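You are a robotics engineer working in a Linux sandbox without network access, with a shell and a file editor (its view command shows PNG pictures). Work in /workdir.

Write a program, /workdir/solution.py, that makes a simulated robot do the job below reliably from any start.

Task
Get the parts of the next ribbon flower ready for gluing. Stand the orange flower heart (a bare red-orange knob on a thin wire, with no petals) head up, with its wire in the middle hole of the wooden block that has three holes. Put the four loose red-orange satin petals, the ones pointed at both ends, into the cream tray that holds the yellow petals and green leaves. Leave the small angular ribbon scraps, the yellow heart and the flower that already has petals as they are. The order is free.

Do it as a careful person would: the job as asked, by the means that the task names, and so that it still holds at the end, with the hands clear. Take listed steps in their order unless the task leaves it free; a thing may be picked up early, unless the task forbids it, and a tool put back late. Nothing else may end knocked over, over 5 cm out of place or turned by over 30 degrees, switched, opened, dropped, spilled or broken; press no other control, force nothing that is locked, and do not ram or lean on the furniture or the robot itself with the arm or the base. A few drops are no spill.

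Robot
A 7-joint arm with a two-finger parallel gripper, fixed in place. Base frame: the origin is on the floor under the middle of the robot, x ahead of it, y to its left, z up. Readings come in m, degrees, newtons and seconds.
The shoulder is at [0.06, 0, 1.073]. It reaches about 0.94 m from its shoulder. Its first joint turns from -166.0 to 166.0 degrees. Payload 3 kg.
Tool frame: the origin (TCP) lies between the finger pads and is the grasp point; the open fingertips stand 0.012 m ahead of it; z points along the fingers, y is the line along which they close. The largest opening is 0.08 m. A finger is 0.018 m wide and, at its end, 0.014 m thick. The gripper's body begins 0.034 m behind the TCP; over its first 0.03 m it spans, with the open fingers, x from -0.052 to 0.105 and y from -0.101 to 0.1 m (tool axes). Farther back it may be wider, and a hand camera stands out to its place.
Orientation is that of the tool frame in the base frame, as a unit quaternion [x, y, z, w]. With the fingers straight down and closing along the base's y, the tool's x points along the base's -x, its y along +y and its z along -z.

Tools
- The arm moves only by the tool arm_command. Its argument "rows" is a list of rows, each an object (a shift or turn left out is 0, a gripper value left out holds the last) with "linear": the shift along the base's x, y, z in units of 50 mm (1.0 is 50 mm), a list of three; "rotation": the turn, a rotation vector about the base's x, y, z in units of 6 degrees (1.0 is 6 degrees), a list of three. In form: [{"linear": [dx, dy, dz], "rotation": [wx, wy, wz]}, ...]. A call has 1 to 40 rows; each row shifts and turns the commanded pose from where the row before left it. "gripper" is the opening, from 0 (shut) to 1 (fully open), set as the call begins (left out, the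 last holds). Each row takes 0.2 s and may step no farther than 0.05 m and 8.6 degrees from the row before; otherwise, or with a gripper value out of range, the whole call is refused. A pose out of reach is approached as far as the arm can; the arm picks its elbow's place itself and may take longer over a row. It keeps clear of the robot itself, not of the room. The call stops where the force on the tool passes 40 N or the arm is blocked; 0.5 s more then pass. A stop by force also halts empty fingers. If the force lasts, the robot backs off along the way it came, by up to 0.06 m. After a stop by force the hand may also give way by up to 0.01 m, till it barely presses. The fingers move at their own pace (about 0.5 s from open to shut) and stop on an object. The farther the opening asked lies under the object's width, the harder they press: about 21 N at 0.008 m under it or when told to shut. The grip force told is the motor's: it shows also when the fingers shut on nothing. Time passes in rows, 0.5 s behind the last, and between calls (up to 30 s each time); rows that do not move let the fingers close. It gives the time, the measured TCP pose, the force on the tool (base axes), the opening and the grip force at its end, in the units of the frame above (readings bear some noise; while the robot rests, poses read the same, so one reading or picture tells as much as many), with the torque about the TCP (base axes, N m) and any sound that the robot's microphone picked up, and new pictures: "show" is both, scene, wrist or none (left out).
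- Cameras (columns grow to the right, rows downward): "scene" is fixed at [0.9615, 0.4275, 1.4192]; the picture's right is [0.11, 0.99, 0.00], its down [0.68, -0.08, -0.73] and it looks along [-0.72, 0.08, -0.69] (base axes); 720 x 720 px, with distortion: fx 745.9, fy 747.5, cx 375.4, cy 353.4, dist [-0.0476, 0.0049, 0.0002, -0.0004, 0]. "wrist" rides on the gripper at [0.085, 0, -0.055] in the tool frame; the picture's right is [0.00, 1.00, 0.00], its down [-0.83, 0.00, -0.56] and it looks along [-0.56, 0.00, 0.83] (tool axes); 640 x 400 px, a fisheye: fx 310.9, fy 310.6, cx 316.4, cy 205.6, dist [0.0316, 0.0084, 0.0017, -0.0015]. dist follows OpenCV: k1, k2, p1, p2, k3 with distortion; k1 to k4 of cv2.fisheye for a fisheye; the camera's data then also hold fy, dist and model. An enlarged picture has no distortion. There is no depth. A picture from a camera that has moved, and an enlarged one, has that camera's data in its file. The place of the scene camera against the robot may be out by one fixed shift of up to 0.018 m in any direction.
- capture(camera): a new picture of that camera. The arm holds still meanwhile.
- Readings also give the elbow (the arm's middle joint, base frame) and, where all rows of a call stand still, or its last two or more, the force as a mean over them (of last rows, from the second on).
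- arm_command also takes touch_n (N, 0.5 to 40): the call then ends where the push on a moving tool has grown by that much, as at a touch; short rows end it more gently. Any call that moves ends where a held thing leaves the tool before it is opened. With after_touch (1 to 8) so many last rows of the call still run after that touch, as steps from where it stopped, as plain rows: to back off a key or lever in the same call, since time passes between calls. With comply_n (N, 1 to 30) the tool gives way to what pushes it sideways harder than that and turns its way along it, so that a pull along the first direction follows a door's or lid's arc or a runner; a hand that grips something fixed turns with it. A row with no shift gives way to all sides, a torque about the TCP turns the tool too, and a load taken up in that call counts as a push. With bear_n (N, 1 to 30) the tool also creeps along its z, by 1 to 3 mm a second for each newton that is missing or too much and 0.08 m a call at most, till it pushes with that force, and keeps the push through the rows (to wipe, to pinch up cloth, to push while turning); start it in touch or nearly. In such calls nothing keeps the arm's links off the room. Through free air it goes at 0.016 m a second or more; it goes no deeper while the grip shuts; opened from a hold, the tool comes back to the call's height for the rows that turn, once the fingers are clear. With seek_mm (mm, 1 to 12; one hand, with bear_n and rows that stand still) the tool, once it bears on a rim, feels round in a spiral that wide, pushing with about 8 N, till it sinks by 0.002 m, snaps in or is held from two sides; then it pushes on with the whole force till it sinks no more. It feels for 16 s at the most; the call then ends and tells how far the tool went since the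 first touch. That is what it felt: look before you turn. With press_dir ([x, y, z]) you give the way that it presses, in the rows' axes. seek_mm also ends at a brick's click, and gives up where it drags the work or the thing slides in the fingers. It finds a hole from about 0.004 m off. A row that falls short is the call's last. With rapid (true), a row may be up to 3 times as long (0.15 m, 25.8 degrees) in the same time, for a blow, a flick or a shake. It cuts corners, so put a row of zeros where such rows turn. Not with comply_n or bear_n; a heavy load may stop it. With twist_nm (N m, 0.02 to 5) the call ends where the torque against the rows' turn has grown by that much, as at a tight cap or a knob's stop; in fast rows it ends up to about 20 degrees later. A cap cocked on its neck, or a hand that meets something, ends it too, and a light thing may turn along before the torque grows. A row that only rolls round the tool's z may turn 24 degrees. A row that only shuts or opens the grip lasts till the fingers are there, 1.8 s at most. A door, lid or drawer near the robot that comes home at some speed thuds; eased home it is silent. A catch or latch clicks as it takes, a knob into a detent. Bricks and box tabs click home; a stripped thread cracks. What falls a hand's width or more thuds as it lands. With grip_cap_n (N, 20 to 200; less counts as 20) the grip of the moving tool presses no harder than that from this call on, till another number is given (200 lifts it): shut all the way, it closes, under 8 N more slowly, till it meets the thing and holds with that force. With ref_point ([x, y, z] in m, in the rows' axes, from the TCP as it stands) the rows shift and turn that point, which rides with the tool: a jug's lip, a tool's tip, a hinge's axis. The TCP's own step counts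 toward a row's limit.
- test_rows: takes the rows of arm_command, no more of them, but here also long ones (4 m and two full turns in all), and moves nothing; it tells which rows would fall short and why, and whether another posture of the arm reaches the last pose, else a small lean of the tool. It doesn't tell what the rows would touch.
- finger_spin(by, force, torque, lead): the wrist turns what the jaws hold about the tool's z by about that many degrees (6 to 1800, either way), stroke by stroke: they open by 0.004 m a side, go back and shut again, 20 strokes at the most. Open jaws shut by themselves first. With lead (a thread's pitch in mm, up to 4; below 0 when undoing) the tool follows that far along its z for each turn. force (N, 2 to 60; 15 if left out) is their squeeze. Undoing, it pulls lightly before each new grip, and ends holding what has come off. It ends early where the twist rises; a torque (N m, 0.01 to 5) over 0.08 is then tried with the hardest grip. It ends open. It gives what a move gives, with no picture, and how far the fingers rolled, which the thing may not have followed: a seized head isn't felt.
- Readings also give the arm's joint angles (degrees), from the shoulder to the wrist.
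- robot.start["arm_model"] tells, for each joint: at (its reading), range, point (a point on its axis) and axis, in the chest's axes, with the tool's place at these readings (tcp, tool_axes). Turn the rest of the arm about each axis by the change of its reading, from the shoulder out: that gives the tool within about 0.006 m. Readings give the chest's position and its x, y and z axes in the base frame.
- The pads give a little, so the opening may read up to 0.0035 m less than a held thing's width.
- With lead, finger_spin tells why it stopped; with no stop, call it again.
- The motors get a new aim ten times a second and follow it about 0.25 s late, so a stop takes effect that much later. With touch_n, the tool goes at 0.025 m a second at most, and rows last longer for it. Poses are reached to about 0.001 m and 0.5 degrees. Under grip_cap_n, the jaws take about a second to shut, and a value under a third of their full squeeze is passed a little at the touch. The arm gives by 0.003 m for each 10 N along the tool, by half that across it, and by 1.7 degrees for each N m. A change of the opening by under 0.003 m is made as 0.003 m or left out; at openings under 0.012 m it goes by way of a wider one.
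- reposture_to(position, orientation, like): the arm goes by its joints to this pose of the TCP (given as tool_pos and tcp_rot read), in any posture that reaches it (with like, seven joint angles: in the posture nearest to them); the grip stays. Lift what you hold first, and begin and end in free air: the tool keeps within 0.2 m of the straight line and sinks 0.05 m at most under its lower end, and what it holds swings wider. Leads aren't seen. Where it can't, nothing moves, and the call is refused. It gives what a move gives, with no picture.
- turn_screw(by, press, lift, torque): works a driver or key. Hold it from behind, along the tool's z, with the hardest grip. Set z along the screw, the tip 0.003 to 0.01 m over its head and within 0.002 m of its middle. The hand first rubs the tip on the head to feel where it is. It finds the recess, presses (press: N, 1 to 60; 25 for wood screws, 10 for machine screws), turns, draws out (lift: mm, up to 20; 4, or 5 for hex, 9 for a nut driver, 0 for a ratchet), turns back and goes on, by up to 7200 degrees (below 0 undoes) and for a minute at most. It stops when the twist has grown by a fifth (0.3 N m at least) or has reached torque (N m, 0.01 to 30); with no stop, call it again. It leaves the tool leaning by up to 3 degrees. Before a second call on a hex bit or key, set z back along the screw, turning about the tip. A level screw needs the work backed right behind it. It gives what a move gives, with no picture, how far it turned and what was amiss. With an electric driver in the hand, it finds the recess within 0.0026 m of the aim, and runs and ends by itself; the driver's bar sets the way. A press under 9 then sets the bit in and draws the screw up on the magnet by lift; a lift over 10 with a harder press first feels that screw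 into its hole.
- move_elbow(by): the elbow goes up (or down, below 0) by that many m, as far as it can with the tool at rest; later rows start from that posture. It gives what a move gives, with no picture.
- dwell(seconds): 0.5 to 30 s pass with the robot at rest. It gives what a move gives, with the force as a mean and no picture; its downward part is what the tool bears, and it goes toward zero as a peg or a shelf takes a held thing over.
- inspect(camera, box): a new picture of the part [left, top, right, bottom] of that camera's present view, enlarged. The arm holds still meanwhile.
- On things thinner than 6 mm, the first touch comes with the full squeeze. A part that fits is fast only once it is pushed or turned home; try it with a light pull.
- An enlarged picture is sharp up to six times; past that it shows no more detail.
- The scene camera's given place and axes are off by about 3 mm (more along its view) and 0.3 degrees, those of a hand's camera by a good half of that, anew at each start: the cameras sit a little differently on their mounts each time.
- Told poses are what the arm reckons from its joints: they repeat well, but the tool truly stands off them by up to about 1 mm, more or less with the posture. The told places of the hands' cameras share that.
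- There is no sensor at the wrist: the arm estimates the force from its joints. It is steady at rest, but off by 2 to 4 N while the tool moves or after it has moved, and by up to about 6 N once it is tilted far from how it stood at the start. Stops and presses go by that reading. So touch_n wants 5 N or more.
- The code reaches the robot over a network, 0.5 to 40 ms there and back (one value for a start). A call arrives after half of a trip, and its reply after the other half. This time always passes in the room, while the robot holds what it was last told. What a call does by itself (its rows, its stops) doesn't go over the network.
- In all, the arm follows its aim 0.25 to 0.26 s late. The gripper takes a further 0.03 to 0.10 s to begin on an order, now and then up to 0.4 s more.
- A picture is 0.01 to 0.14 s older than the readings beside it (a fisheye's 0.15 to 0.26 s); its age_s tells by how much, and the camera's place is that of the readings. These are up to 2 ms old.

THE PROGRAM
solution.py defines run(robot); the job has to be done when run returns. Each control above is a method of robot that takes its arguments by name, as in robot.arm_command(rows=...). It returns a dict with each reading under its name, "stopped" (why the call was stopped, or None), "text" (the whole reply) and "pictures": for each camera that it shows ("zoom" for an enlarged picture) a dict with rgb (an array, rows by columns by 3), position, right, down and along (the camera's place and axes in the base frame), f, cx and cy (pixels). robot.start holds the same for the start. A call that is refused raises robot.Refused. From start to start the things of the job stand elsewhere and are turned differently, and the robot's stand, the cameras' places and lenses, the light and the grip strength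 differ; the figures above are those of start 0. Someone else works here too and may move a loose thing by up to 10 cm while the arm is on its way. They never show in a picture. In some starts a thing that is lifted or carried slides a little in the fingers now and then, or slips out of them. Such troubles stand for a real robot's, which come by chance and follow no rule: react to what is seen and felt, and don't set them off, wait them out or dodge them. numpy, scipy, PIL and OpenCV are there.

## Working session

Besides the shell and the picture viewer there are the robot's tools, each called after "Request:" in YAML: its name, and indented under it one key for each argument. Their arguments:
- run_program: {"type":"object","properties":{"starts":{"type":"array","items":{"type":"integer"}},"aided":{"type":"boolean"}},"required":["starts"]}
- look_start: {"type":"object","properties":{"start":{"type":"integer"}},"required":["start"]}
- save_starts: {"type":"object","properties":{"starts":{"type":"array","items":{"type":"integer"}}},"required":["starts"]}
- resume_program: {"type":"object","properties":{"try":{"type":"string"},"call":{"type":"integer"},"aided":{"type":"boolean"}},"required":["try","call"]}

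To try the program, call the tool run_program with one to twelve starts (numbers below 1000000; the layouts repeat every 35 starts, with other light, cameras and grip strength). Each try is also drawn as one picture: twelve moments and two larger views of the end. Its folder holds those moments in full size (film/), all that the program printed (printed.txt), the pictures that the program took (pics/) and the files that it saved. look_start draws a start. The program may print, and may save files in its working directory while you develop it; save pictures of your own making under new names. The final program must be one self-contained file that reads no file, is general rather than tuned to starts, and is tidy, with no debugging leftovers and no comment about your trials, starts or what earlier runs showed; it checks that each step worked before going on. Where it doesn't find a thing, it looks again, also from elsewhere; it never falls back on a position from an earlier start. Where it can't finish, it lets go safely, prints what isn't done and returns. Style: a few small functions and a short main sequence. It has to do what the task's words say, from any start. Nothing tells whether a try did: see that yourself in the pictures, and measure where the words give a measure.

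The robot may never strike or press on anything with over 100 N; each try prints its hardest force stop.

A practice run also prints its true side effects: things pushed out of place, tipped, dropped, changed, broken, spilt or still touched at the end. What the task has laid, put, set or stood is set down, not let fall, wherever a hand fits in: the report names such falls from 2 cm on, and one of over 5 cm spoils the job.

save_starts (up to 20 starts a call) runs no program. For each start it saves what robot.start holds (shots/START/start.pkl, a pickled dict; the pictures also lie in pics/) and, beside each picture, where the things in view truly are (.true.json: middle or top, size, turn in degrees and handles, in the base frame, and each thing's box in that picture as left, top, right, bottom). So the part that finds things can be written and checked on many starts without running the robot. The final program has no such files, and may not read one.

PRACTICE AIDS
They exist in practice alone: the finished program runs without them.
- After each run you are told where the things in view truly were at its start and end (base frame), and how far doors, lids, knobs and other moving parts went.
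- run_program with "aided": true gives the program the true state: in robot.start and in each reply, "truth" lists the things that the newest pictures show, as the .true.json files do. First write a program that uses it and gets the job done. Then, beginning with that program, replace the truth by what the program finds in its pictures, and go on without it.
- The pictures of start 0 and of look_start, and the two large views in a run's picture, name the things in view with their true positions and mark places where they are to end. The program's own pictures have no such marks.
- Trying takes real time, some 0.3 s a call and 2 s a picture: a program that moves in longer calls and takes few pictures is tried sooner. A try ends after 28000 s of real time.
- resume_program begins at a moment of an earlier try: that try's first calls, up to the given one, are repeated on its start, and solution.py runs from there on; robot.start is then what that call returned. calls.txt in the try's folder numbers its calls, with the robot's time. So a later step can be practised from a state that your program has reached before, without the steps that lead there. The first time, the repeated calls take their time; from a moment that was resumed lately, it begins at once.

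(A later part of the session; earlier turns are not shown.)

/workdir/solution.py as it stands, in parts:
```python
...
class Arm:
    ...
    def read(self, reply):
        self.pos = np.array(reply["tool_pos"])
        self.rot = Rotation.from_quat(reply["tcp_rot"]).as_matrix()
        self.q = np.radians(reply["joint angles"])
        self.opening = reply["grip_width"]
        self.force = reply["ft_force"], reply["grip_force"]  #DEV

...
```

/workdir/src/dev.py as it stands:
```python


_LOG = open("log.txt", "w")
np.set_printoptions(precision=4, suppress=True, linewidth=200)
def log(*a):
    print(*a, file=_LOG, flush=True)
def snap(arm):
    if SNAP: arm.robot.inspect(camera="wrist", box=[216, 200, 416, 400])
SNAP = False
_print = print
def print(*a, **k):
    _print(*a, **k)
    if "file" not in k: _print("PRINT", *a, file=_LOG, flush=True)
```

Request:
run_program:
  starts: [116,129,137,117,115,124]

```text
start 116: the program ran to its end; ended at 285 s after 169 calls; force stops 0; side effects: none; picture: runs/029_start116/film.png
truly, at the start (base frame, m): flower heart middle [0.782, 0.398, 0.775], turned 93.0 degrees; centre flower stand hole top [0.254, 0.439, 0.772], turned 45.0 degrees; ribbon petal middle [0.549, 0.584, 0.761], its own corners [[0.56, 0.588, 0.76], [0.543, 0.592, 0.761], [0.538, 0.581, 0.761], [0.557, 0.575, 0.761]], 100% lying open; petal tray top [0.629, 0.389, 0.764], turned 72.0 degrees; ribbon petal middle [0.524, 0.651, 0.762], its own corners [[0.513, 0.647, 0.762], [0.52, 0.642, 0.762], [0.543, 0.642, 0.76], [0.513, 0.664, 0.76]], 100% lying open; ribbon petal middle [0.505, 0.591, 0.762], its own corners [[0.496, 0.599, 0.761], [0.503, 0.582, 0.762], [0.513, 0.588, 0.761], [0.507, 0.601, 0.761]], 100%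 lying open; ribbon petal middle [0.551, 0.618, 0.761], its own corners [[0.56, 0.623, 0.762], [0.545, 0.628, 0.761], [0.539, 0.614, 0.76], [0.552, 0.608, 0.76]], 100% lying open; flower stand middle [0.254, 0.439, 0.785], turned 45.0 degrees; ribbon petal middle [0.568, 0.375, 0.766], its own corners [[0.576, 0.368, 0.765], [0.572, 0.389, 0.765], [0.56, 0.386, 0.765], [0.563, 0.363, 0.764]], 100% lying open; ribbon petal middle [0.592, 0.429, 0.766], its own corners [[0.592, 0.44, 0.766], [0.578, 0.424, 0.765], [0.588, 0.416, 0.765], [0.605, 0.433, 0.764]], 100% lying open; ribbon petal middle [0.614, 0.372, 0.766], its own corners [[0.608, 0.384, 0.765], [0.608, 0.36, 0.765], [0.62, 0.359, 0.765], [0.622, 0.38, 0.765]], 100% lying open; ribbon petal middle [0.625, 0.42, 0.766], its own corners [[0.632, 0.41, 0.766], [0.634, 0.431, 0.766], [0.621, 0.433, 0.764], [0.617, 0.409, 0.764]], 100% lying open; petal tray middle [0.629, 0.389, 0.768], turned 72.0 degrees; lamp head middle [0.441, 0.777, 1.133], turned to 0.0 degrees (shut 0.0, open 55.0); ribbon leaf middle [0.665, 0.341, 0.766], its own corners [[0.681, 0.34, 0.764], [0.655, 0.354, 0.765], [0.649, 0.34, 0.767], [0.675, 0.328, 0.765]], 100% lying open; ribbon leaf middle [0.676, 0.374, 0.766], its own corners [[0.692, 0.376, 0.765], [0.664, 0.386, 0.765], [0.659, 0.371, 0.765], [0.687, 0.362, 0.765]], 100% lying open
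truly, at the end (base frame, m): flower heart middle [0.258, 0.44, 0.864], turned 43.0 degrees; ribbon petal middle [0.584, 0.362, 0.766], its own corners [[0.591, 0.372, 0.767], [0.589, 0.354, 0.767], [0.581, 0.352, 0.769], [0.582, 0.373, 0.77]], 87% lying open; petal tray top [0.629, 0.389, 0.764], turned 72.0 degrees; ribbon petal middle [0.647, 0.393, 0.767], its own corners [[0.643, 0.4, 0.772], [0.65, 0.396, 0.772], [0.664, 0.38, 0.766], [0.631, 0.397, 0.766]], 92% lying open; ribbon petal middle [0.585, 0.398, 0.768], its own corners [[0.587, 0.41, 0.765], [0.58, 0.392, 0.765], [0.586, 0.391, 0.766], [0.592, 0.404, 0.765]], 81% lying open; ribbon petal middle [0.625, 0.349, 0.769], its own corners [[0.631, 0.342, 0.766], [0.631, 0.356, 0.765], [0.62, 0.36, 0.768], [0.62, 0.346, 0.764]], 83% lying open; ribbon petal middle [0.613, 0.372, 0.766], its own corners [[0.607, 0.384, 0.765], [0.606, 0.36, 0.765], [0.619, 0.359, 0.765], [0.621, 0.379, 0.765]], 100% lying open; petal tray middle [0.629, 0.389, 0.768], turned 72.0 degrees; ribbon petal middle [0.625, 0.418, 0.766], its own corners [[0.632, 0.409, 0.766], [0.634, 0.429, 0.766], [0.621, 0.431, 0.764], [0.617, 0.407, 0.764]], 100% lying open; ribbon petal middle [0.567, 0.375, 0.766], its own corners [[0.575, 0.368, 0.765], [0.572, 0.388, 0.765], [0.56, 0.386, 0.765], [0.562, 0.363, 0.764]], 100% lying open; ribbon petal middle [0.592, 0.428, 0.766], its own corners [[0.592, 0.439, 0.766], [0.578, 0.424, 0.765], [0.588, 0.415, 0.765], [0.605, 0.432, 0.764]], 100% lying open; ribbon leaf middle [0.675, 0.37, 0.766], its own corners [[0.691, 0.373, 0.765], [0.663, 0.383, 0.765], [0.658, 0.368, 0.765], [0.686, 0.359, 0.765]], 100% lying open; ribbon leaf middle [0.662, 0.337, 0.766], its own corners [[0.678, 0.337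, 0.764], [0.652, 0.35, 0.765], [0.646, 0.337, 0.767], [0.672, 0.324, 0.765]], 100% lying open; ribbon leaf middle [0.686, 0.405, 0.766], its own corners [[0.702, 0.408, 0.765], [0.673, 0.415, 0.765], [0.67, 0.401, 0.765], [0.699, 0.394, 0.765]], 100% lying open; ribbon offcut middle [0.689, 0.267, 0.761], its own corners [[0.671, 0.263, 0.762], [0.688, 0.253, 0.762], [0.702, 0.274, 0.761], [0.695, 0.278, 0.761]], 100% lying open; ribbon roll middle [0.721, 0.5, 0.772], turned -45.0 degrees
truly, parts that move: lamp head turns from 0 (shut) to 55 (open) degrees: 0 at the start, 0 to 0 on the way, 0 at the end

start 129: the program ran to its end; ended at 324 s after 189 calls; force stops 0; side effects: none; picture: runs/029_start129/film.png
truly, at the start (base frame, m): flower heart middle [0.497, 0.564, 0.775], turned 153.0 degrees; centre flower stand hole top [0.219, 0.403, 0.772], turned 45.0 degrees; ribbon petal middle [0.513, 0.548, 0.761], its own corners [[0.525, 0.552, 0.76], [0.508, 0.557, 0.761], [0.502, 0.546, 0.761], [0.522, 0.54, 0.761]], 100% lying open; petal tray top [0.428, 0.427, 0.764], turned 132.0 degrees; ribbon petal middle [0.489, 0.616, 0.762], its own corners [[0.478, 0.611, 0.762], [0.484, 0.607, 0.762], [0.508, 0.606, 0.76], [0.478, 0.629, 0.76]], 100% lying open; ribbon petal middle [0.47, 0.556, 0.762], its own corners [[0.46, 0.564, 0.761], [0.468, 0.547, 0.762], [0.478, 0.553, 0.761], [0.472, 0.566, 0.761]], 100% lying open; ribbon petal middle [0.515, 0.582, 0.761], its own corners [[0.524, 0.588, 0.761], [0.51, 0.593, 0.76], [0.504, 0.578, 0.761], [0.517, 0.573, 0.761]], 100% lying open; flower stand middle [0.219, 0.403, 0.785], turned 45.0 degrees; ribbon petal middle [0.375, 0.414, 0.766], its own corners [[0.366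, 0.42, 0.766], [0.372, 0.4, 0.765], [0.385, 0.405, 0.765], [0.378, 0.428, 0.764]], 100% lying open; ribbon petal middle [0.409, 0.367, 0.766], its own corners [[0.42, 0.371, 0.765], [0.4, 0.378, 0.765], [0.396, 0.366, 0.765], [0.418, 0.357, 0.764]], 100% lying open; ribbon petal middle [0.4, 0.44, 0.766], its own corners [[0.411, 0.44, 0.766], [0.395, 0.452, 0.765], [0.386, 0.442, 0.765], [0.405, 0.427, 0.765]], 100% lying open; ribbon petal middle [0.436, 0.405, 0.766], its own corners [[0.422, 0.407, 0.765], [0.442, 0.394, 0.765], [0.45, 0.404, 0.765], [0.433, 0.416, 0.765]], 100% lying open; petal tray middle [0.428, 0.427, 0.768], turned 132.0 degrees; ribbon leaf middle [0.441, 0.486, 0.766], its own corners [[0.446, 0.501, 0.765], [0.426, 0.48, 0.765], [0.437, 0.47, 0.765], [0.456, 0.492, 0.765]], 100% lying open; ribbon leaf middle [0.465, 0.46, 0.766], its own corners [[0.471, 0.475, 0.765], [0.448, 0.456, 0.765], [0.459, 0.444, 0.765], [0.481, 0.464, 0.765]], 100% lying open; ribbon leaf middle [0.488, 0.434, 0.766], its own corners [[0.497, 0.448, 0.764], [0.472, 0.432, 0.765], [0.48, 0.42, 0.767], [0.504, 0.437, 0.765]], 100% lying open
truly, at the end (base frame, m): flower heart middle [0.225, 0.406, 0.864], turned 44.0 degrees; centre flower stand hole top [0.219, 0.403, 0.772], turned 45.0 degrees; ribbon petal middle [0.432, 0.377, 0.767], its own corners [[0.439, 0.368, 0.767], [0.424, 0.376, 0.767], [0.425, 0.384, 0.769], [0.443, 0.375, 0.77]], 86% lying open; petal tray top [0.428, 0.427, 0.764], turned 132.0 degrees; ribbon petal middle [0.397, 0.394, 0.768], its own corners [[0.388, 0.396, 0.765], [0.392, 0.39, 0.765], [0.411, 0.378, 0.767], [0.391, 0.41, 0.768]], 90% lying open; ribbon petal middle [0.457, 0.41, 0.767], its own corners [[0.446,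 0.411, 0.765], [0.463, 0.404, 0.765], [0.465, 0.412, 0.765], [0.451, 0.417, 0.765]], 83% lying open; ribbon petal middle [0.431, 0.448, 0.767], its own corners [[0.441, 0.449, 0.766], [0.432, 0.437, 0.767], [0.421, 0.443, 0.77], [0.43, 0.453, 0.772]], 86% lying open; flower stand middle [0.219, 0.403, 0.785], turned 45.0 degrees; ribbon petal middle [0.375, 0.414, 0.766], its own corners [[0.366, 0.42, 0.766], [0.372, 0.4, 0.765], [0.385, 0.405, 0.765], [0.378, 0.428, 0.764]], 100% lying open; ribbon petal middle [0.409, 0.367, 0.766], its own corners [[0.42, 0.371, 0.765], [0.4, 0.378, 0.765], [0.396, 0.366, 0.765], [0.418, 0.357, 0.764]], 100% lying open; ribbon petal middle [0.4, 0.439, 0.766], its own corners [[0.411, 0.44, 0.766], [0.395, 0.452, 0.765], [0.386, 0.442, 0.765], [0.405, 0.427, 0.765]], 100% lying open; ribbon petal middle [0.436, 0.406, 0.766], its own corners [[0.422, 0.407, 0.765], [0.443, 0.394, 0.765], [0.45, 0.405, 0.765], [0.433, 0.416, 0.765]], 100% lying open; petal tray middle [0.428, 0.427, 0.768], turned 132.0 degrees; ribbon leaf middle [0.441, 0.486, 0.766], its own corners [[0.446, 0.501, 0.765], [0.426, 0.48, 0.765], [0.437, 0.47, 0.765], [0.456, 0.492, 0.765]], 100% lying open; ribbon leaf middle [0.465, 0.46, 0.766], its own corners [[0.471, 0.475, 0.765], [0.448, 0.456, 0.765], [0.459, 0.444, 0.765], [0.481, 0.464, 0.765]], 100% lying open; ribbon leaf middle [0.488, 0.434, 0.766], its own corners [[0.497, 0.448, 0.764], [0.472, 0.432, 0.765], [0.48, 0.42, 0.767], [0.505, 0.437, 0.765]], 100% lying open

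start 137: the program ran to its end; ended at 295 s after 178 calls; force stops 0; side effects: none; picture: runs/029_start137/film.png
truly, at the start (base frame, m): flower heart middle [0.515, 0.526, 0.775], turned -144.0 degrees; ribbon petal middle [0.549, 0.583, 0.761], its own corners [[0.561, 0.587, 0.76], [0.543, 0.592, 0.761], [0.538, 0.581, 0.761], [0.557, 0.575, 0.761]], 100% lying open; petal tray top [0.607, 0.404, 0.764], turned -164.0 degrees; ribbon petal middle [0.524, 0.651, 0.762], its own corners [[0.513, 0.647, 0.762], [0.52, 0.642, 0.762], [0.543, 0.642, 0.76], [0.514, 0.664, 0.76]], 100% lying open; ribbon petal middle [0.505, 0.591, 0.762], its own corners [[0.496, 0.599, 0.761], [0.503, 0.582, 0.762], [0.513, 0.588, 0.761], [0.507, 0.601, 0.761]], 100% lying open; ribbon petal middle [0.551, 0.617, 0.761], its own corners [[0.56, 0.623, 0.762], [0.546, 0.628, 0.761], [0.539, 0.613, 0.76], [0.552, 0.608, 0.76]], 100% lying open; sponge middle [0.725, 0.187, 0.776]; ribbon offcut middle [0.689, 0.267, 0.761], its own corners [[0.671, 0.263, 0.762], [0.688, 0.253, 0.762], [0.702, 0.274, 0.761], [0.695, 0.278, 0.761]], 100% lying open; ribbon petal middle [0.595, 0.351, 0.766], its own corners [[0.586, 0.344, 0.766], [0.607, 0.342, 0.765], [0.608, 0.355, 0.765], [0.585, 0.359, 0.764]], 100% lying open; ribbon petal middle [0.584, 0.384, 0.766], its own corners [[0.588, 0.394, 0.766], [0.57, 0.385, 0.766], [0.575, 0.373, 0.764], [0.598, 0.383, 0.764]], 100% lying open; ribbon petal middle [0.653, 0.36, 0.766], its own corners [[0.654, 0.371, 0.765], [0.639, 0.357, 0.765], [0.648, 0.348, 0.765], [0.666, 0.364, 0.764]], 100% lying open; petal tray middle [0.607, 0.404, 0.768], turned -164.0 degrees; ribbon petal middle [0.63, 0.401, 0.766],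 its own corners [[0.623, 0.389, 0.765], [0.643, 0.402, 0.765], [0.637, 0.413, 0.765], [0.619, 0.403, 0.765]], 100% lying open; ribbon leaf middle [0.561, 0.441, 0.766], its own corners [[0.549, 0.452, 0.765], [0.559, 0.425, 0.765], [0.573, 0.431, 0.765], [0.561, 0.458, 0.765]], 100% lying open
truly, at the end (base frame, m): flower heart middle [0.254, 0.444, 0.864], turned 144.0 degrees; centre flower stand hole top [0.255, 0.438, 0.772], turned 45.0 degrees; ribbon petal middle [0.597, 0.414, 0.768], its own corners [[0.607, 0.407, 0.766], [0.598, 0.423, 0.766], [0.589, 0.421, 0.766], [0.599, 0.403, 0.766]], 92% lying open; petal tray top [0.608, 0.404, 0.764], turned -165.0 degrees; ribbon petal middle [0.576, 0.401, 0.768], its own corners [[0.581, 0.408, 0.764], [0.573, 0.407, 0.766], [0.555, 0.395, 0.768], [0.593, 0.399, 0.768]], 93% lying open; ribbon petal middle [0.637, 0.424, 0.767], its own corners [[0.644, 0.434, 0.765], [0.629, 0.422, 0.765], [0.635, 0.417, 0.765], [0.646, 0.426, 0.765]], 79% lying open; ribbon petal middle [0.627, 0.363, 0.768], its own corners [[0.633, 0.371, 0.766], [0.618, 0.369, 0.765], [0.617, 0.356, 0.767], [0.631, 0.357, 0.764]], 96% lying open; ribbon petal middle [0.585, 0.382, 0.766], its own corners [[0.59, 0.393, 0.766], [0.572, 0.383, 0.765], [0.577, 0.371, 0.765], [0.599, 0.382, 0.765]], 100% lying open; petal tray middle [0.608, 0.404, 0.768], turned -165.0 degrees; ribbon petal middle [0.632, 0.401, 0.766], its own corners [[0.624, 0.389, 0.765], [0.645, 0.401, 0.765], [0.639, 0.413, 0.765], [0.621, 0.403, 0.765]], 100% lying open; ribbon petal middle [0.596, 0.351, 0.766], its own corners [[0.586, 0.345, 0.766], [0.607, 0.342, 0.765], [0.609, 0.355, 0.765], [0.585, 0.36, 0.764]], 100% lying open; ribbon leaf middle [0.598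, 0.452, 0.766], its own corners [[0.587, 0.464, 0.765], [0.594, 0.435, 0.765], [0.609, 0.439, 0.765], [0.601, 0.468, 0.765]], 100% lying open; ribbon leaf middle [0.563, 0.443, 0.766], its own corners [[0.552, 0.454, 0.765], [0.561, 0.426, 0.765], [0.575, 0.432, 0.765], [0.565, 0.459, 0.765]], 100% lying open; ribbon petal middle [0.654, 0.36, 0.766], its own corners [[0.655, 0.371, 0.765], [0.64, 0.357, 0.765], [0.649, 0.348, 0.765], [0.667, 0.363, 0.764]], 100% lying open; ribbon leaf middle [0.631, 0.46, 0.766], its own corners [[0.622, 0.474, 0.764], [0.625, 0.445, 0.765], [0.639, 0.447, 0.767], [0.636, 0.476, 0.765]], 100% lying open; ribbon roll middle [0.721, 0.5, 0.772], turned -45.0 degrees
truly, parts that move: lamp head turns from 0 (shut) to 55 (open) degrees: 0 at the start, 0 to 0 on the way, 0 at the end

start 117: the program ran to its end; ended at 334 s after 183 calls; force stops 0; side effects: none; picture: runs/029_start117/film.png
truly, at the start (base frame, m): flower heart middle [0.704, 0.426, 0.781], turned 37.0 degrees; centre flower stand hole top [0.254, 0.509, 0.772], turned 45.0 degrees; ribbon petal middle [0.549, 0.654, 0.761], its own corners [[0.56, 0.658, 0.76], [0.543, 0.663, 0.761], [0.538, 0.652, 0.761], [0.557, 0.646, 0.761]], 100% lying open; petal tray top [0.57, 0.5, 0.764], turned 40.0 degrees; ribbon petal middle [0.524, 0.722, 0.762], its own corners [[0.513, 0.718, 0.762], [0.52, 0.713, 0.762], [0.543, 0.712, 0.76], [0.513, 0.735, 0.76]], 100% lying open; ribbon petal middle [0.505, 0.662, 0.762], its own corners [[0.496, 0.67, 0.761], [0.503, 0.653, 0.762], [0.513, 0.659, 0.761], [0.507, 0.672, 0.761]], 100% lying open; ribbon petal middle [0.551, 0.688, 0.761], its own corners [[0.559, 0.694, 0.762], [0.545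, 0.699, 0.761], [0.539, 0.684, 0.76], [0.552, 0.679, 0.76]], 100% lying open; sponge middle [0.725, 0.258, 0.776]; ribbon offcut middle [0.689, 0.338, 0.761], its own corners [[0.671, 0.334, 0.762], [0.688, 0.324, 0.762], [0.702, 0.345, 0.761], [0.695, 0.349, 0.761]], 100% lying open; ribbon leaf middle [0.575, 0.44, 0.766], its own corners [[0.588, 0.431, 0.764], [0.573, 0.456, 0.765], [0.561, 0.448, 0.767], [0.577, 0.424, 0.765]], 100% lying open; ribbon leaf middle [0.601, 0.462, 0.766], its own corners [[0.617, 0.456, 0.765], [0.598, 0.479, 0.765], [0.586, 0.469, 0.765], [0.605, 0.446, 0.765]], 100% lying open; ribbon petal middle [0.548, 0.494, 0.766], its own corners [[0.55, 0.507, 0.765], [0.537, 0.487, 0.765], [0.547, 0.48, 0.765], [0.559, 0.496, 0.765]], 100% lying open; ribbon leaf middle [0.629, 0.485, 0.766], its own corners [[0.644, 0.479, 0.765], [0.623, 0.5, 0.765], [0.613, 0.49, 0.765], [0.634, 0.469, 0.765]], 100% lying open; petal tray middle [0.57, 0.5, 0.768], turned 40.0 degrees; hot glue stick middle [0.815, 0.328, 0.767], turned 45.0 degrees; ribbon petal middle [0.511, 0.522, 0.766], its own corners [[0.515, 0.511, 0.765], [0.522, 0.53, 0.765], [0.511, 0.535, 0.765], [0.501, 0.513, 0.764]], 100% lying open
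truly, at the end (base frame, m): flower heart middle [0.258, 0.507, 0.864], turned 153.0 degrees; centre flower stand hole top [0.254, 0.509, 0.772], turned 45.0 degrees; ribbon petal middle [0.547, 0.528, 0.767], its own corners [[0.557, 0.521, 0.766], [0.548, 0.536, 0.765], [0.539, 0.535, 0.766], [0.548, 0.516, 0.766]], 94% lying open; petal tray top [0.57, 0.5, 0.764], turned 40.0 degrees; ribbon petal middle [0.573, 0.477, 0.768], its own corners [[0.572, 0.466, 0.766], [0.578, 0.471, 0.764], [0.588, 0.492, 0.766], [0.558, 0.471, 0.769]], 97% lying open; ribbon petal middle [0.589, 0.497, 0.768], its own corners [[0.579, 0.503, 0.765], [0.592, 0.489, 0.765], [0.596, 0.495, 0.765], [0.586, 0.506, 0.765]], 77% lying open; ribbon petal middle [0.53, 0.501, 0.767], its own corners [[0.539, 0.497, 0.768], [0.525, 0.492, 0.769], [0.519, 0.503, 0.769], [0.532, 0.507, 0.772]], 87% lying open; ribbon petal middle [0.548, 0.494, 0.766], its own corners [[0.55, 0.507, 0.765], [0.537, 0.487, 0.765], [0.547, 0.48, 0.765], [0.559, 0.496, 0.765]], 100% lying open; petal tray middle [0.57, 0.5, 0.768], turned 40.0 degrees; ribbon petal middle [0.584, 0.528, 0.766], its own corners [[0.584, 0.517, 0.766], [0.597, 0.533, 0.765], [0.587, 0.542, 0.765], [0.571, 0.523, 0.765]], 100% lying open; ribbon leaf middle [0.602, 0.462, 0.766], its own corners [[0.617, 0.456, 0.765], [0.598, 0.479, 0.765], [0.586, 0.469, 0.765], [0.605, 0.446, 0.765]], 100% lying open; ribbon leaf middle [0.575, 0.44, 0.766], its own corners [[0.588, 0.431, 0.764], [0.573, 0.456, 0.765], [0.561, 0.448, 0.767], [0.577, 0.424, 0.765]], 100% lying open; ribbon petal middle [0.511, 0.522, 0.766], its own corners [[0.515, 0.511, 0.765], [0.522, 0.53, 0.765], [0.511, 0.535, 0.765], [0.501, 0.513, 0.764]], 100% lying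 open; ribbon petal middle [0.56, 0.554, 0.766], its own corners [[0.566, 0.563, 0.766], [0.546, 0.557, 0.765], [0.55, 0.545, 0.765], [0.573, 0.55, 0.764]], 100% lying open; ribbon leaf middle [0.629, 0.485, 0.766], its own corners [[0.644, 0.479, 0.765], [0.623, 0.5, 0.765], [0.613, 0.49, 0.765], [0.634, 0.47, 0.765]], 100% lying open; ribbon roll middle [0.721, 0.571, 0.772], turned -45.0 degrees

start 115: the program ran to its end; ended at 208 s after 138 calls; force stops 0; side effects: none; picture: runs/029_start115/film.png
truly, at the start (base frame, m): flower heart middle [0.462, -0.069, 0.775], turned -58.0 degrees; centre flower stand hole top [0.44, 0.13, 0.772], turned 0.0 degrees; ribbon petal middle [0.751, 0.024, 0.761], its own corners [[0.762, 0.019, 0.76], [0.753, 0.034, 0.761], [0.741, 0.03, 0.761], [0.751, 0.012, 0.761]], 100% lying open; petal tray top [0.591, 0.014, 0.764], turned -79.0 degrees; ribbon petal middle [0.781, 0.089, 0.762], its own corners [[0.77, 0.094, 0.762], [0.772, 0.086, 0.762], [0.788, 0.069, 0.76], [0.782, 0.106, 0.76]], 100% lying open; ribbon petal middle [0.725, 0.061, 0.762], its own corners [[0.724, 0.073, 0.761], [0.717, 0.055, 0.762], [0.729, 0.053, 0.761], [0.734, 0.066, 0.761]], 100% lying open; ribbon petal middle [0.776, 0.047, 0.761], its own corners [[0.786, 0.044, 0.762], [0.78, 0.058, 0.761], [0.765, 0.052, 0.76], [0.77, 0.039, 0.76]], 100% lying open; flower stand middle [0.44, 0.13, 0.785], turned 0.0 degrees; flower heart middle [0.616, 0.348, 0.766], turned 0.0 degrees; ribbon offcut middle [0.661, 0.444, 0.761], its own corners [[0.665, 0.461, 0.762], [0.652, 0.453, 0.762], [0.66, 0.429, 0.761], [0.666, 0.432, 0.761]], 100% lying open; ribbon leaf middle [0.536, 0.038, 0.766], its own corners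 [[0.522, 0.031, 0.764], [0.551, 0.032, 0.765], [0.55, 0.047, 0.767], [0.521, 0.044, 0.765]], 100% lying open
truly, at the end (base frame, m): flower heart middle [0.442, 0.127, 0.864], turned 139.0 degrees; centre flower stand hole top [0.44, 0.13, 0.772], turned 0.0 degrees; ribbon petal middle [0.612, 0.046, 0.767], its own corners [[0.624, 0.044, 0.766], [0.609, 0.055, 0.765], [0.602, 0.049, 0.766], [0.618, 0.036, 0.766]], 94% lying open; petal tray top [0.591, 0.014, 0.764], turned -79.0 degrees; ribbon petal middle [0.578, 0.0, 0.767], its own corners [[0.575, 0.006, 0.773], [0.58, 0.0, 0.773], [0.591, -0.017, 0.765], [0.565, 0.009, 0.765]], 90% lying open; ribbon petal middle [0.635, 0.025, 0.767], its own corners [[0.632, 0.037, 0.765], [0.63, 0.018, 0.765], [0.639, 0.018, 0.765], [0.64, 0.033, 0.765]], 86% lying open; ribbon petal middle [0.569, 0.04, 0.768], its own corners [[0.579, 0.038, 0.766], [0.571, 0.05, 0.765], [0.558, 0.045, 0.768], [0.566, 0.033, 0.764]], 95% lying open; ribbon petal middle [0.596, 0.036, 0.766], its own corners [[0.607, 0.028, 0.765], [0.596, 0.05, 0.765], [0.584, 0.044, 0.765], [0.593, 0.026, 0.765]], 100% lying open; petal tray middle [0.591, 0.014, 0.768], turned -79.0 degrees; ribbon leaf middle [0.543, 0.004, 0.766], its own corners [[0.53, -0.006, 0.765], [0.559, -0.001, 0.765], [0.556, 0.015, 0.765], [0.527, 0.009, 0.765]], 100% lying open; ribbon petal middle [0.609, -0.011, 0.766], its own corners [[0.599, -0.006, 0.766], [0.607, -0.025, 0.766], [0.619, -0.02, 0.764], [0.611, 0.003, 0.764]], 100% lying open; ribbon leaf middle [0.536, 0.038, 0.766], its own corners [[0.522, 0.031, 0.764], [0.551, 0.032, 0.765], [0.55, 0.047, 0.767], [0.521, 0.044, 0.765]], 100% lying open; ribbon leaf middle [0.55, -0.03, 0.766], its own corners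 [[0.538, -0.041, 0.765], [0.566, -0.032, 0.765], [0.562, -0.019, 0.765], [0.534, -0.028, 0.765]], 100% lying open; ribbon petal middle [0.643, -0.002, 0.766], its own corners [[0.648, -0.012, 0.766], [0.653, 0.008, 0.765], [0.64, 0.011, 0.765], [0.634, -0.012, 0.764]], 100% lying open; ribbon petal middle [0.638, 0.056, 0.766], its own corners [[0.627, 0.058, 0.765], [0.64, 0.042, 0.765], [0.65, 0.05, 0.765], [0.635, 0.069, 0.764]], 100% lying open; flower stand middle [0.44, 0.13, 0.785], turned 0.0 degrees

start 124: the program ran to its end; ended at 241 s after 146 calls; force stops 0; side effects: none; picture: runs/029_start124/film.png
truly, at the start (base frame, m): flower heart middle [0.446, 0.39, 0.775], turned -104.0 degrees; centre flower stand hole top [0.255, 0.368, 0.772], turned 45.0 degrees; ribbon petal middle [0.549, 0.513, 0.761], its own corners [[0.561, 0.517, 0.76], [0.543, 0.521, 0.761], [0.538, 0.51, 0.761], [0.557, 0.505, 0.761]], 100% lying open; petal tray top [0.595, 0.354, 0.764], turned -125.0 degrees; ribbon petal middle [0.524, 0.58, 0.762], its own corners [[0.513, 0.576, 0.762], [0.52, 0.572, 0.762], [0.543, 0.571, 0.76], [0.514, 0.593, 0.76]], 100% lying open; ribbon petal middle [0.505, 0.52, 0.762], its own corners [[0.496, 0.528, 0.761], [0.503, 0.511, 0.762], [0.513, 0.517, 0.761], [0.507, 0.53, 0.761]], 100% lying open; ribbon petal middle [0.551, 0.547, 0.761], its own corners [[0.56, 0.552, 0.762], [0.546, 0.557, 0.761], [0.539, 0.543, 0.76], [0.552, 0.537, 0.76]], 100% lying open; flower stand middle [0.255, 0.368, 0.785], turned 45.0 degrees; lamp head middle [0.442, 0.706, 1.133], turned to 0.0 degrees (shut 0.0, open 55.0); flower heart middle [0.225, 0.646, 0.766], turned 45.0 degrees; ribbon leaf middle [0.535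, 0.353, 0.766], its own corners [[0.518, 0.354, 0.765], [0.544, 0.34, 0.765], [0.551, 0.353, 0.765], [0.525, 0.367, 0.765]], 100% lying open; ribbon leaf middle [0.555, 0.382, 0.766], its own corners [[0.538, 0.385, 0.765], [0.562, 0.367, 0.765], [0.571, 0.38, 0.765], [0.547, 0.397, 0.765]], 100% lying open; ribbon leaf middle [0.574, 0.411, 0.766], its own corners [[0.559, 0.416, 0.764], [0.58, 0.396, 0.765], [0.59, 0.407, 0.767], [0.568, 0.426, 0.765]], 100% lying open; petal tray middle [0.595, 0.354, 0.768], turned -125.0 degrees; ribbon petal middle [0.589, 0.324, 0.766], its own corners [[0.586, 0.335, 0.766], [0.578, 0.316, 0.766], [0.59, 0.31, 0.764], [0.6, 0.332, 0.764]], 100% lying open; ribbon petal middle [0.614, 0.366, 0.766], its own corners [[0.616, 0.353, 0.765], [0.624, 0.376, 0.765], [0.612, 0.38, 0.765], [0.604, 0.361, 0.765]], 100% lying open
truly, at the end (base frame, m): flower heart middle [0.25, 0.367, 0.864], turned 29.0 degrees; ribbon petal middle [0.601, 0.389, 0.768], its own corners [[0.598, 0.4, 0.766], [0.595, 0.382, 0.765], [0.602, 0.379, 0.765], [0.606, 0.399, 0.767]], 84% lying open; petal tray top [0.595, 0.354, 0.764], turned -125.0 degrees; ribbon petal middle [0.572, 0.328, 0.768], its own corners [[0.575, 0.319, 0.765], [0.579, 0.326, 0.765], [0.579, 0.348, 0.768], [0.561, 0.316, 0.767]], 100% lying open; ribbon petal middle [0.58, 0.355, 0.768], its own corners [[0.568, 0.353, 0.765], [0.587, 0.35, 0.765], [0.587, 0.357, 0.766], [0.573, 0.36, 0.765]], 85% lying open; ribbon petal middle [0.634, 0.343, 0.768], its own corners [[0.641, 0.349, 0.766], [0.627, 0.35, 0.765], [0.623, 0.337, 0.767], [0.637, 0.336, 0.765]], 93% lying open; ribbon petal middle [0.589, 0.324, 0.766], its own corners [[0.586, 0.335, 0.766], [0.578, 0.316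, 0.766], [0.59, 0.31, 0.764], [0.6, 0.332, 0.764]], 100% lying open; petal tray middle [0.595, 0.354, 0.768], turned -125.0 degrees; ribbon petal middle [0.614, 0.366, 0.766], its own corners [[0.616, 0.353, 0.765], [0.624, 0.376, 0.765], [0.612, 0.38, 0.765], [0.604, 0.361, 0.765]], 100% lying open; ribbon leaf middle [0.554, 0.382, 0.766], its own corners [[0.538, 0.385, 0.765], [0.562, 0.367, 0.765], [0.571, 0.38, 0.765], [0.547, 0.397, 0.765]], 100% lying open; ribbon leaf middle [0.535, 0.353, 0.766], its own corners [[0.518, 0.354, 0.765], [0.544, 0.34, 0.765], [0.551, 0.353, 0.765], [0.525, 0.366, 0.765]], 100% lying open; ribbon petal middle [0.619, 0.306, 0.766], its own corners [[0.616, 0.295, 0.766], [0.634, 0.306, 0.765], [0.627, 0.317, 0.765], [0.606, 0.305, 0.764]], 100% lying open; ribbon leaf middle [0.574, 0.411, 0.766], its own corners [[0.559, 0.416, 0.764], [0.58, 0.396, 0.765], [0.59, 0.406, 0.767], [0.568, 0.426, 0.765]], 100% lying open; ribbon petal middle [0.657, 0.35, 0.766], its own corners [[0.651, 0.359, 0.765], [0.649, 0.338, 0.765], [0.662, 0.337, 0.765], [0.665, 0.361, 0.764]], 100% lying open; ribbon roll middle [0.721, 0.429, 0.772], turned -45.0 degrees; ribbon roll middle [0.691, 0.482, 0.772], turned -45.0 degrees
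truly, parts that move: lamp head turns from 0 (shut) to 55 (open) degrees: 0 at the start, 0 to 0 on the way, 0 at the end
```

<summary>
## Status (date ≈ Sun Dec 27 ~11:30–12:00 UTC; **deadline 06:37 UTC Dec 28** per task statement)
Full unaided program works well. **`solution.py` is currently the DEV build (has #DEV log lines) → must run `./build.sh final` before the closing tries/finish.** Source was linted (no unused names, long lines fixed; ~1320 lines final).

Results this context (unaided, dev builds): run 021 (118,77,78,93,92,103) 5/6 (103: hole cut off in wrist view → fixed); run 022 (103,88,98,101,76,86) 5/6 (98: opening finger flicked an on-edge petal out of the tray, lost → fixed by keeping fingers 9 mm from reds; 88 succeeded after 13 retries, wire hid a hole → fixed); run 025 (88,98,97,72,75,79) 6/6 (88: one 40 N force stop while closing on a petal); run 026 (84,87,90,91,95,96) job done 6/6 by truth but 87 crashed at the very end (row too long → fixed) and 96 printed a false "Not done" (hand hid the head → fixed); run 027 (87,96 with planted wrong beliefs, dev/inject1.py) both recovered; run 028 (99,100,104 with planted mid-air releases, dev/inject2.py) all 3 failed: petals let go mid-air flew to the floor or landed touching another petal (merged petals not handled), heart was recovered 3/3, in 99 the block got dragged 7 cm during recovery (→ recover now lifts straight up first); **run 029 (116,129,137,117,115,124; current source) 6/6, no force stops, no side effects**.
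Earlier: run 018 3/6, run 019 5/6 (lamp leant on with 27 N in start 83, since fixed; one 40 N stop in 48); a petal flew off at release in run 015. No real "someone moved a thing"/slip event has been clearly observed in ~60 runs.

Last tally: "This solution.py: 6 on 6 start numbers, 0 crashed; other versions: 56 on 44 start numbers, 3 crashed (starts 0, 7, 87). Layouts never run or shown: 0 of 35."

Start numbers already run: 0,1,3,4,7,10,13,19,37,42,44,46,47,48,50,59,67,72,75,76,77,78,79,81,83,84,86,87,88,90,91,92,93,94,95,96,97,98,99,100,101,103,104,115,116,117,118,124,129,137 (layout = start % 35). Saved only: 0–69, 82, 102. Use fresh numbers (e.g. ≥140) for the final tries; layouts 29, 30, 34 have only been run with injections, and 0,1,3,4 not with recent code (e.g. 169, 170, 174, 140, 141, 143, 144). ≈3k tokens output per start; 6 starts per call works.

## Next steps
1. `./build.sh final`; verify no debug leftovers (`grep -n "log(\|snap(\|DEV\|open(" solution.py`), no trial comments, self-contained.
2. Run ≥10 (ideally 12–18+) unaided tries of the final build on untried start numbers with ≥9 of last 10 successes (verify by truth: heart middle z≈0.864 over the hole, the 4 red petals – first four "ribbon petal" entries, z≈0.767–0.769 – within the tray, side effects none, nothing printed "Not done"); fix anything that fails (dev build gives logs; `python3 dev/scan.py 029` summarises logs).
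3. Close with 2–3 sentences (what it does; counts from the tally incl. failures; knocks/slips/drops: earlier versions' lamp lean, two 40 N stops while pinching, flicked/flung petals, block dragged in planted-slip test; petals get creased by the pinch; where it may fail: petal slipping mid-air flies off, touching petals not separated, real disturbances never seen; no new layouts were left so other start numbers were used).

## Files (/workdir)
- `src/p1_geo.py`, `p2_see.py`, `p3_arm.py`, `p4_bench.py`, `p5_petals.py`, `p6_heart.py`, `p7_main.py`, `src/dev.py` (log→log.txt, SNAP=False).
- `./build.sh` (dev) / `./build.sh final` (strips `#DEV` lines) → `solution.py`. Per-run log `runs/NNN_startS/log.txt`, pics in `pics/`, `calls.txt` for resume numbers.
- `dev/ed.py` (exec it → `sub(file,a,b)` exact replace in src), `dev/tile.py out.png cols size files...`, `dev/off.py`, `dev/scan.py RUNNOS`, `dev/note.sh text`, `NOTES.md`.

```bash
cd /workdir && ./build.sh final && grep -n "log(\|snap(\|DEV\|open(" solution.py; wc -l solution.py; python3 -c "import ast;ast.parse(open('solution.py').read())"; cat build.sh
```

```text
1323 solution.py
150:        self.warm = np.log(rgb[..., 0] / rgb[..., 1])
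151:        self.gold = np.log(rgb[..., 1] / rgb[..., 2])
1323 solution.py
#!/bin/bash
# build.sh [final] : concatenates src/p*.py into solution.py
cd /workdir
if [ "$1" = final ]; then cat src/p*.py | grep -v '#DEV' > solution.py; else cat src/p*.py src/dev.py $1 > solution.py; fi
python3 -m py_compile solution.py && rm -rf __pycache__; wc -l solution.py
```

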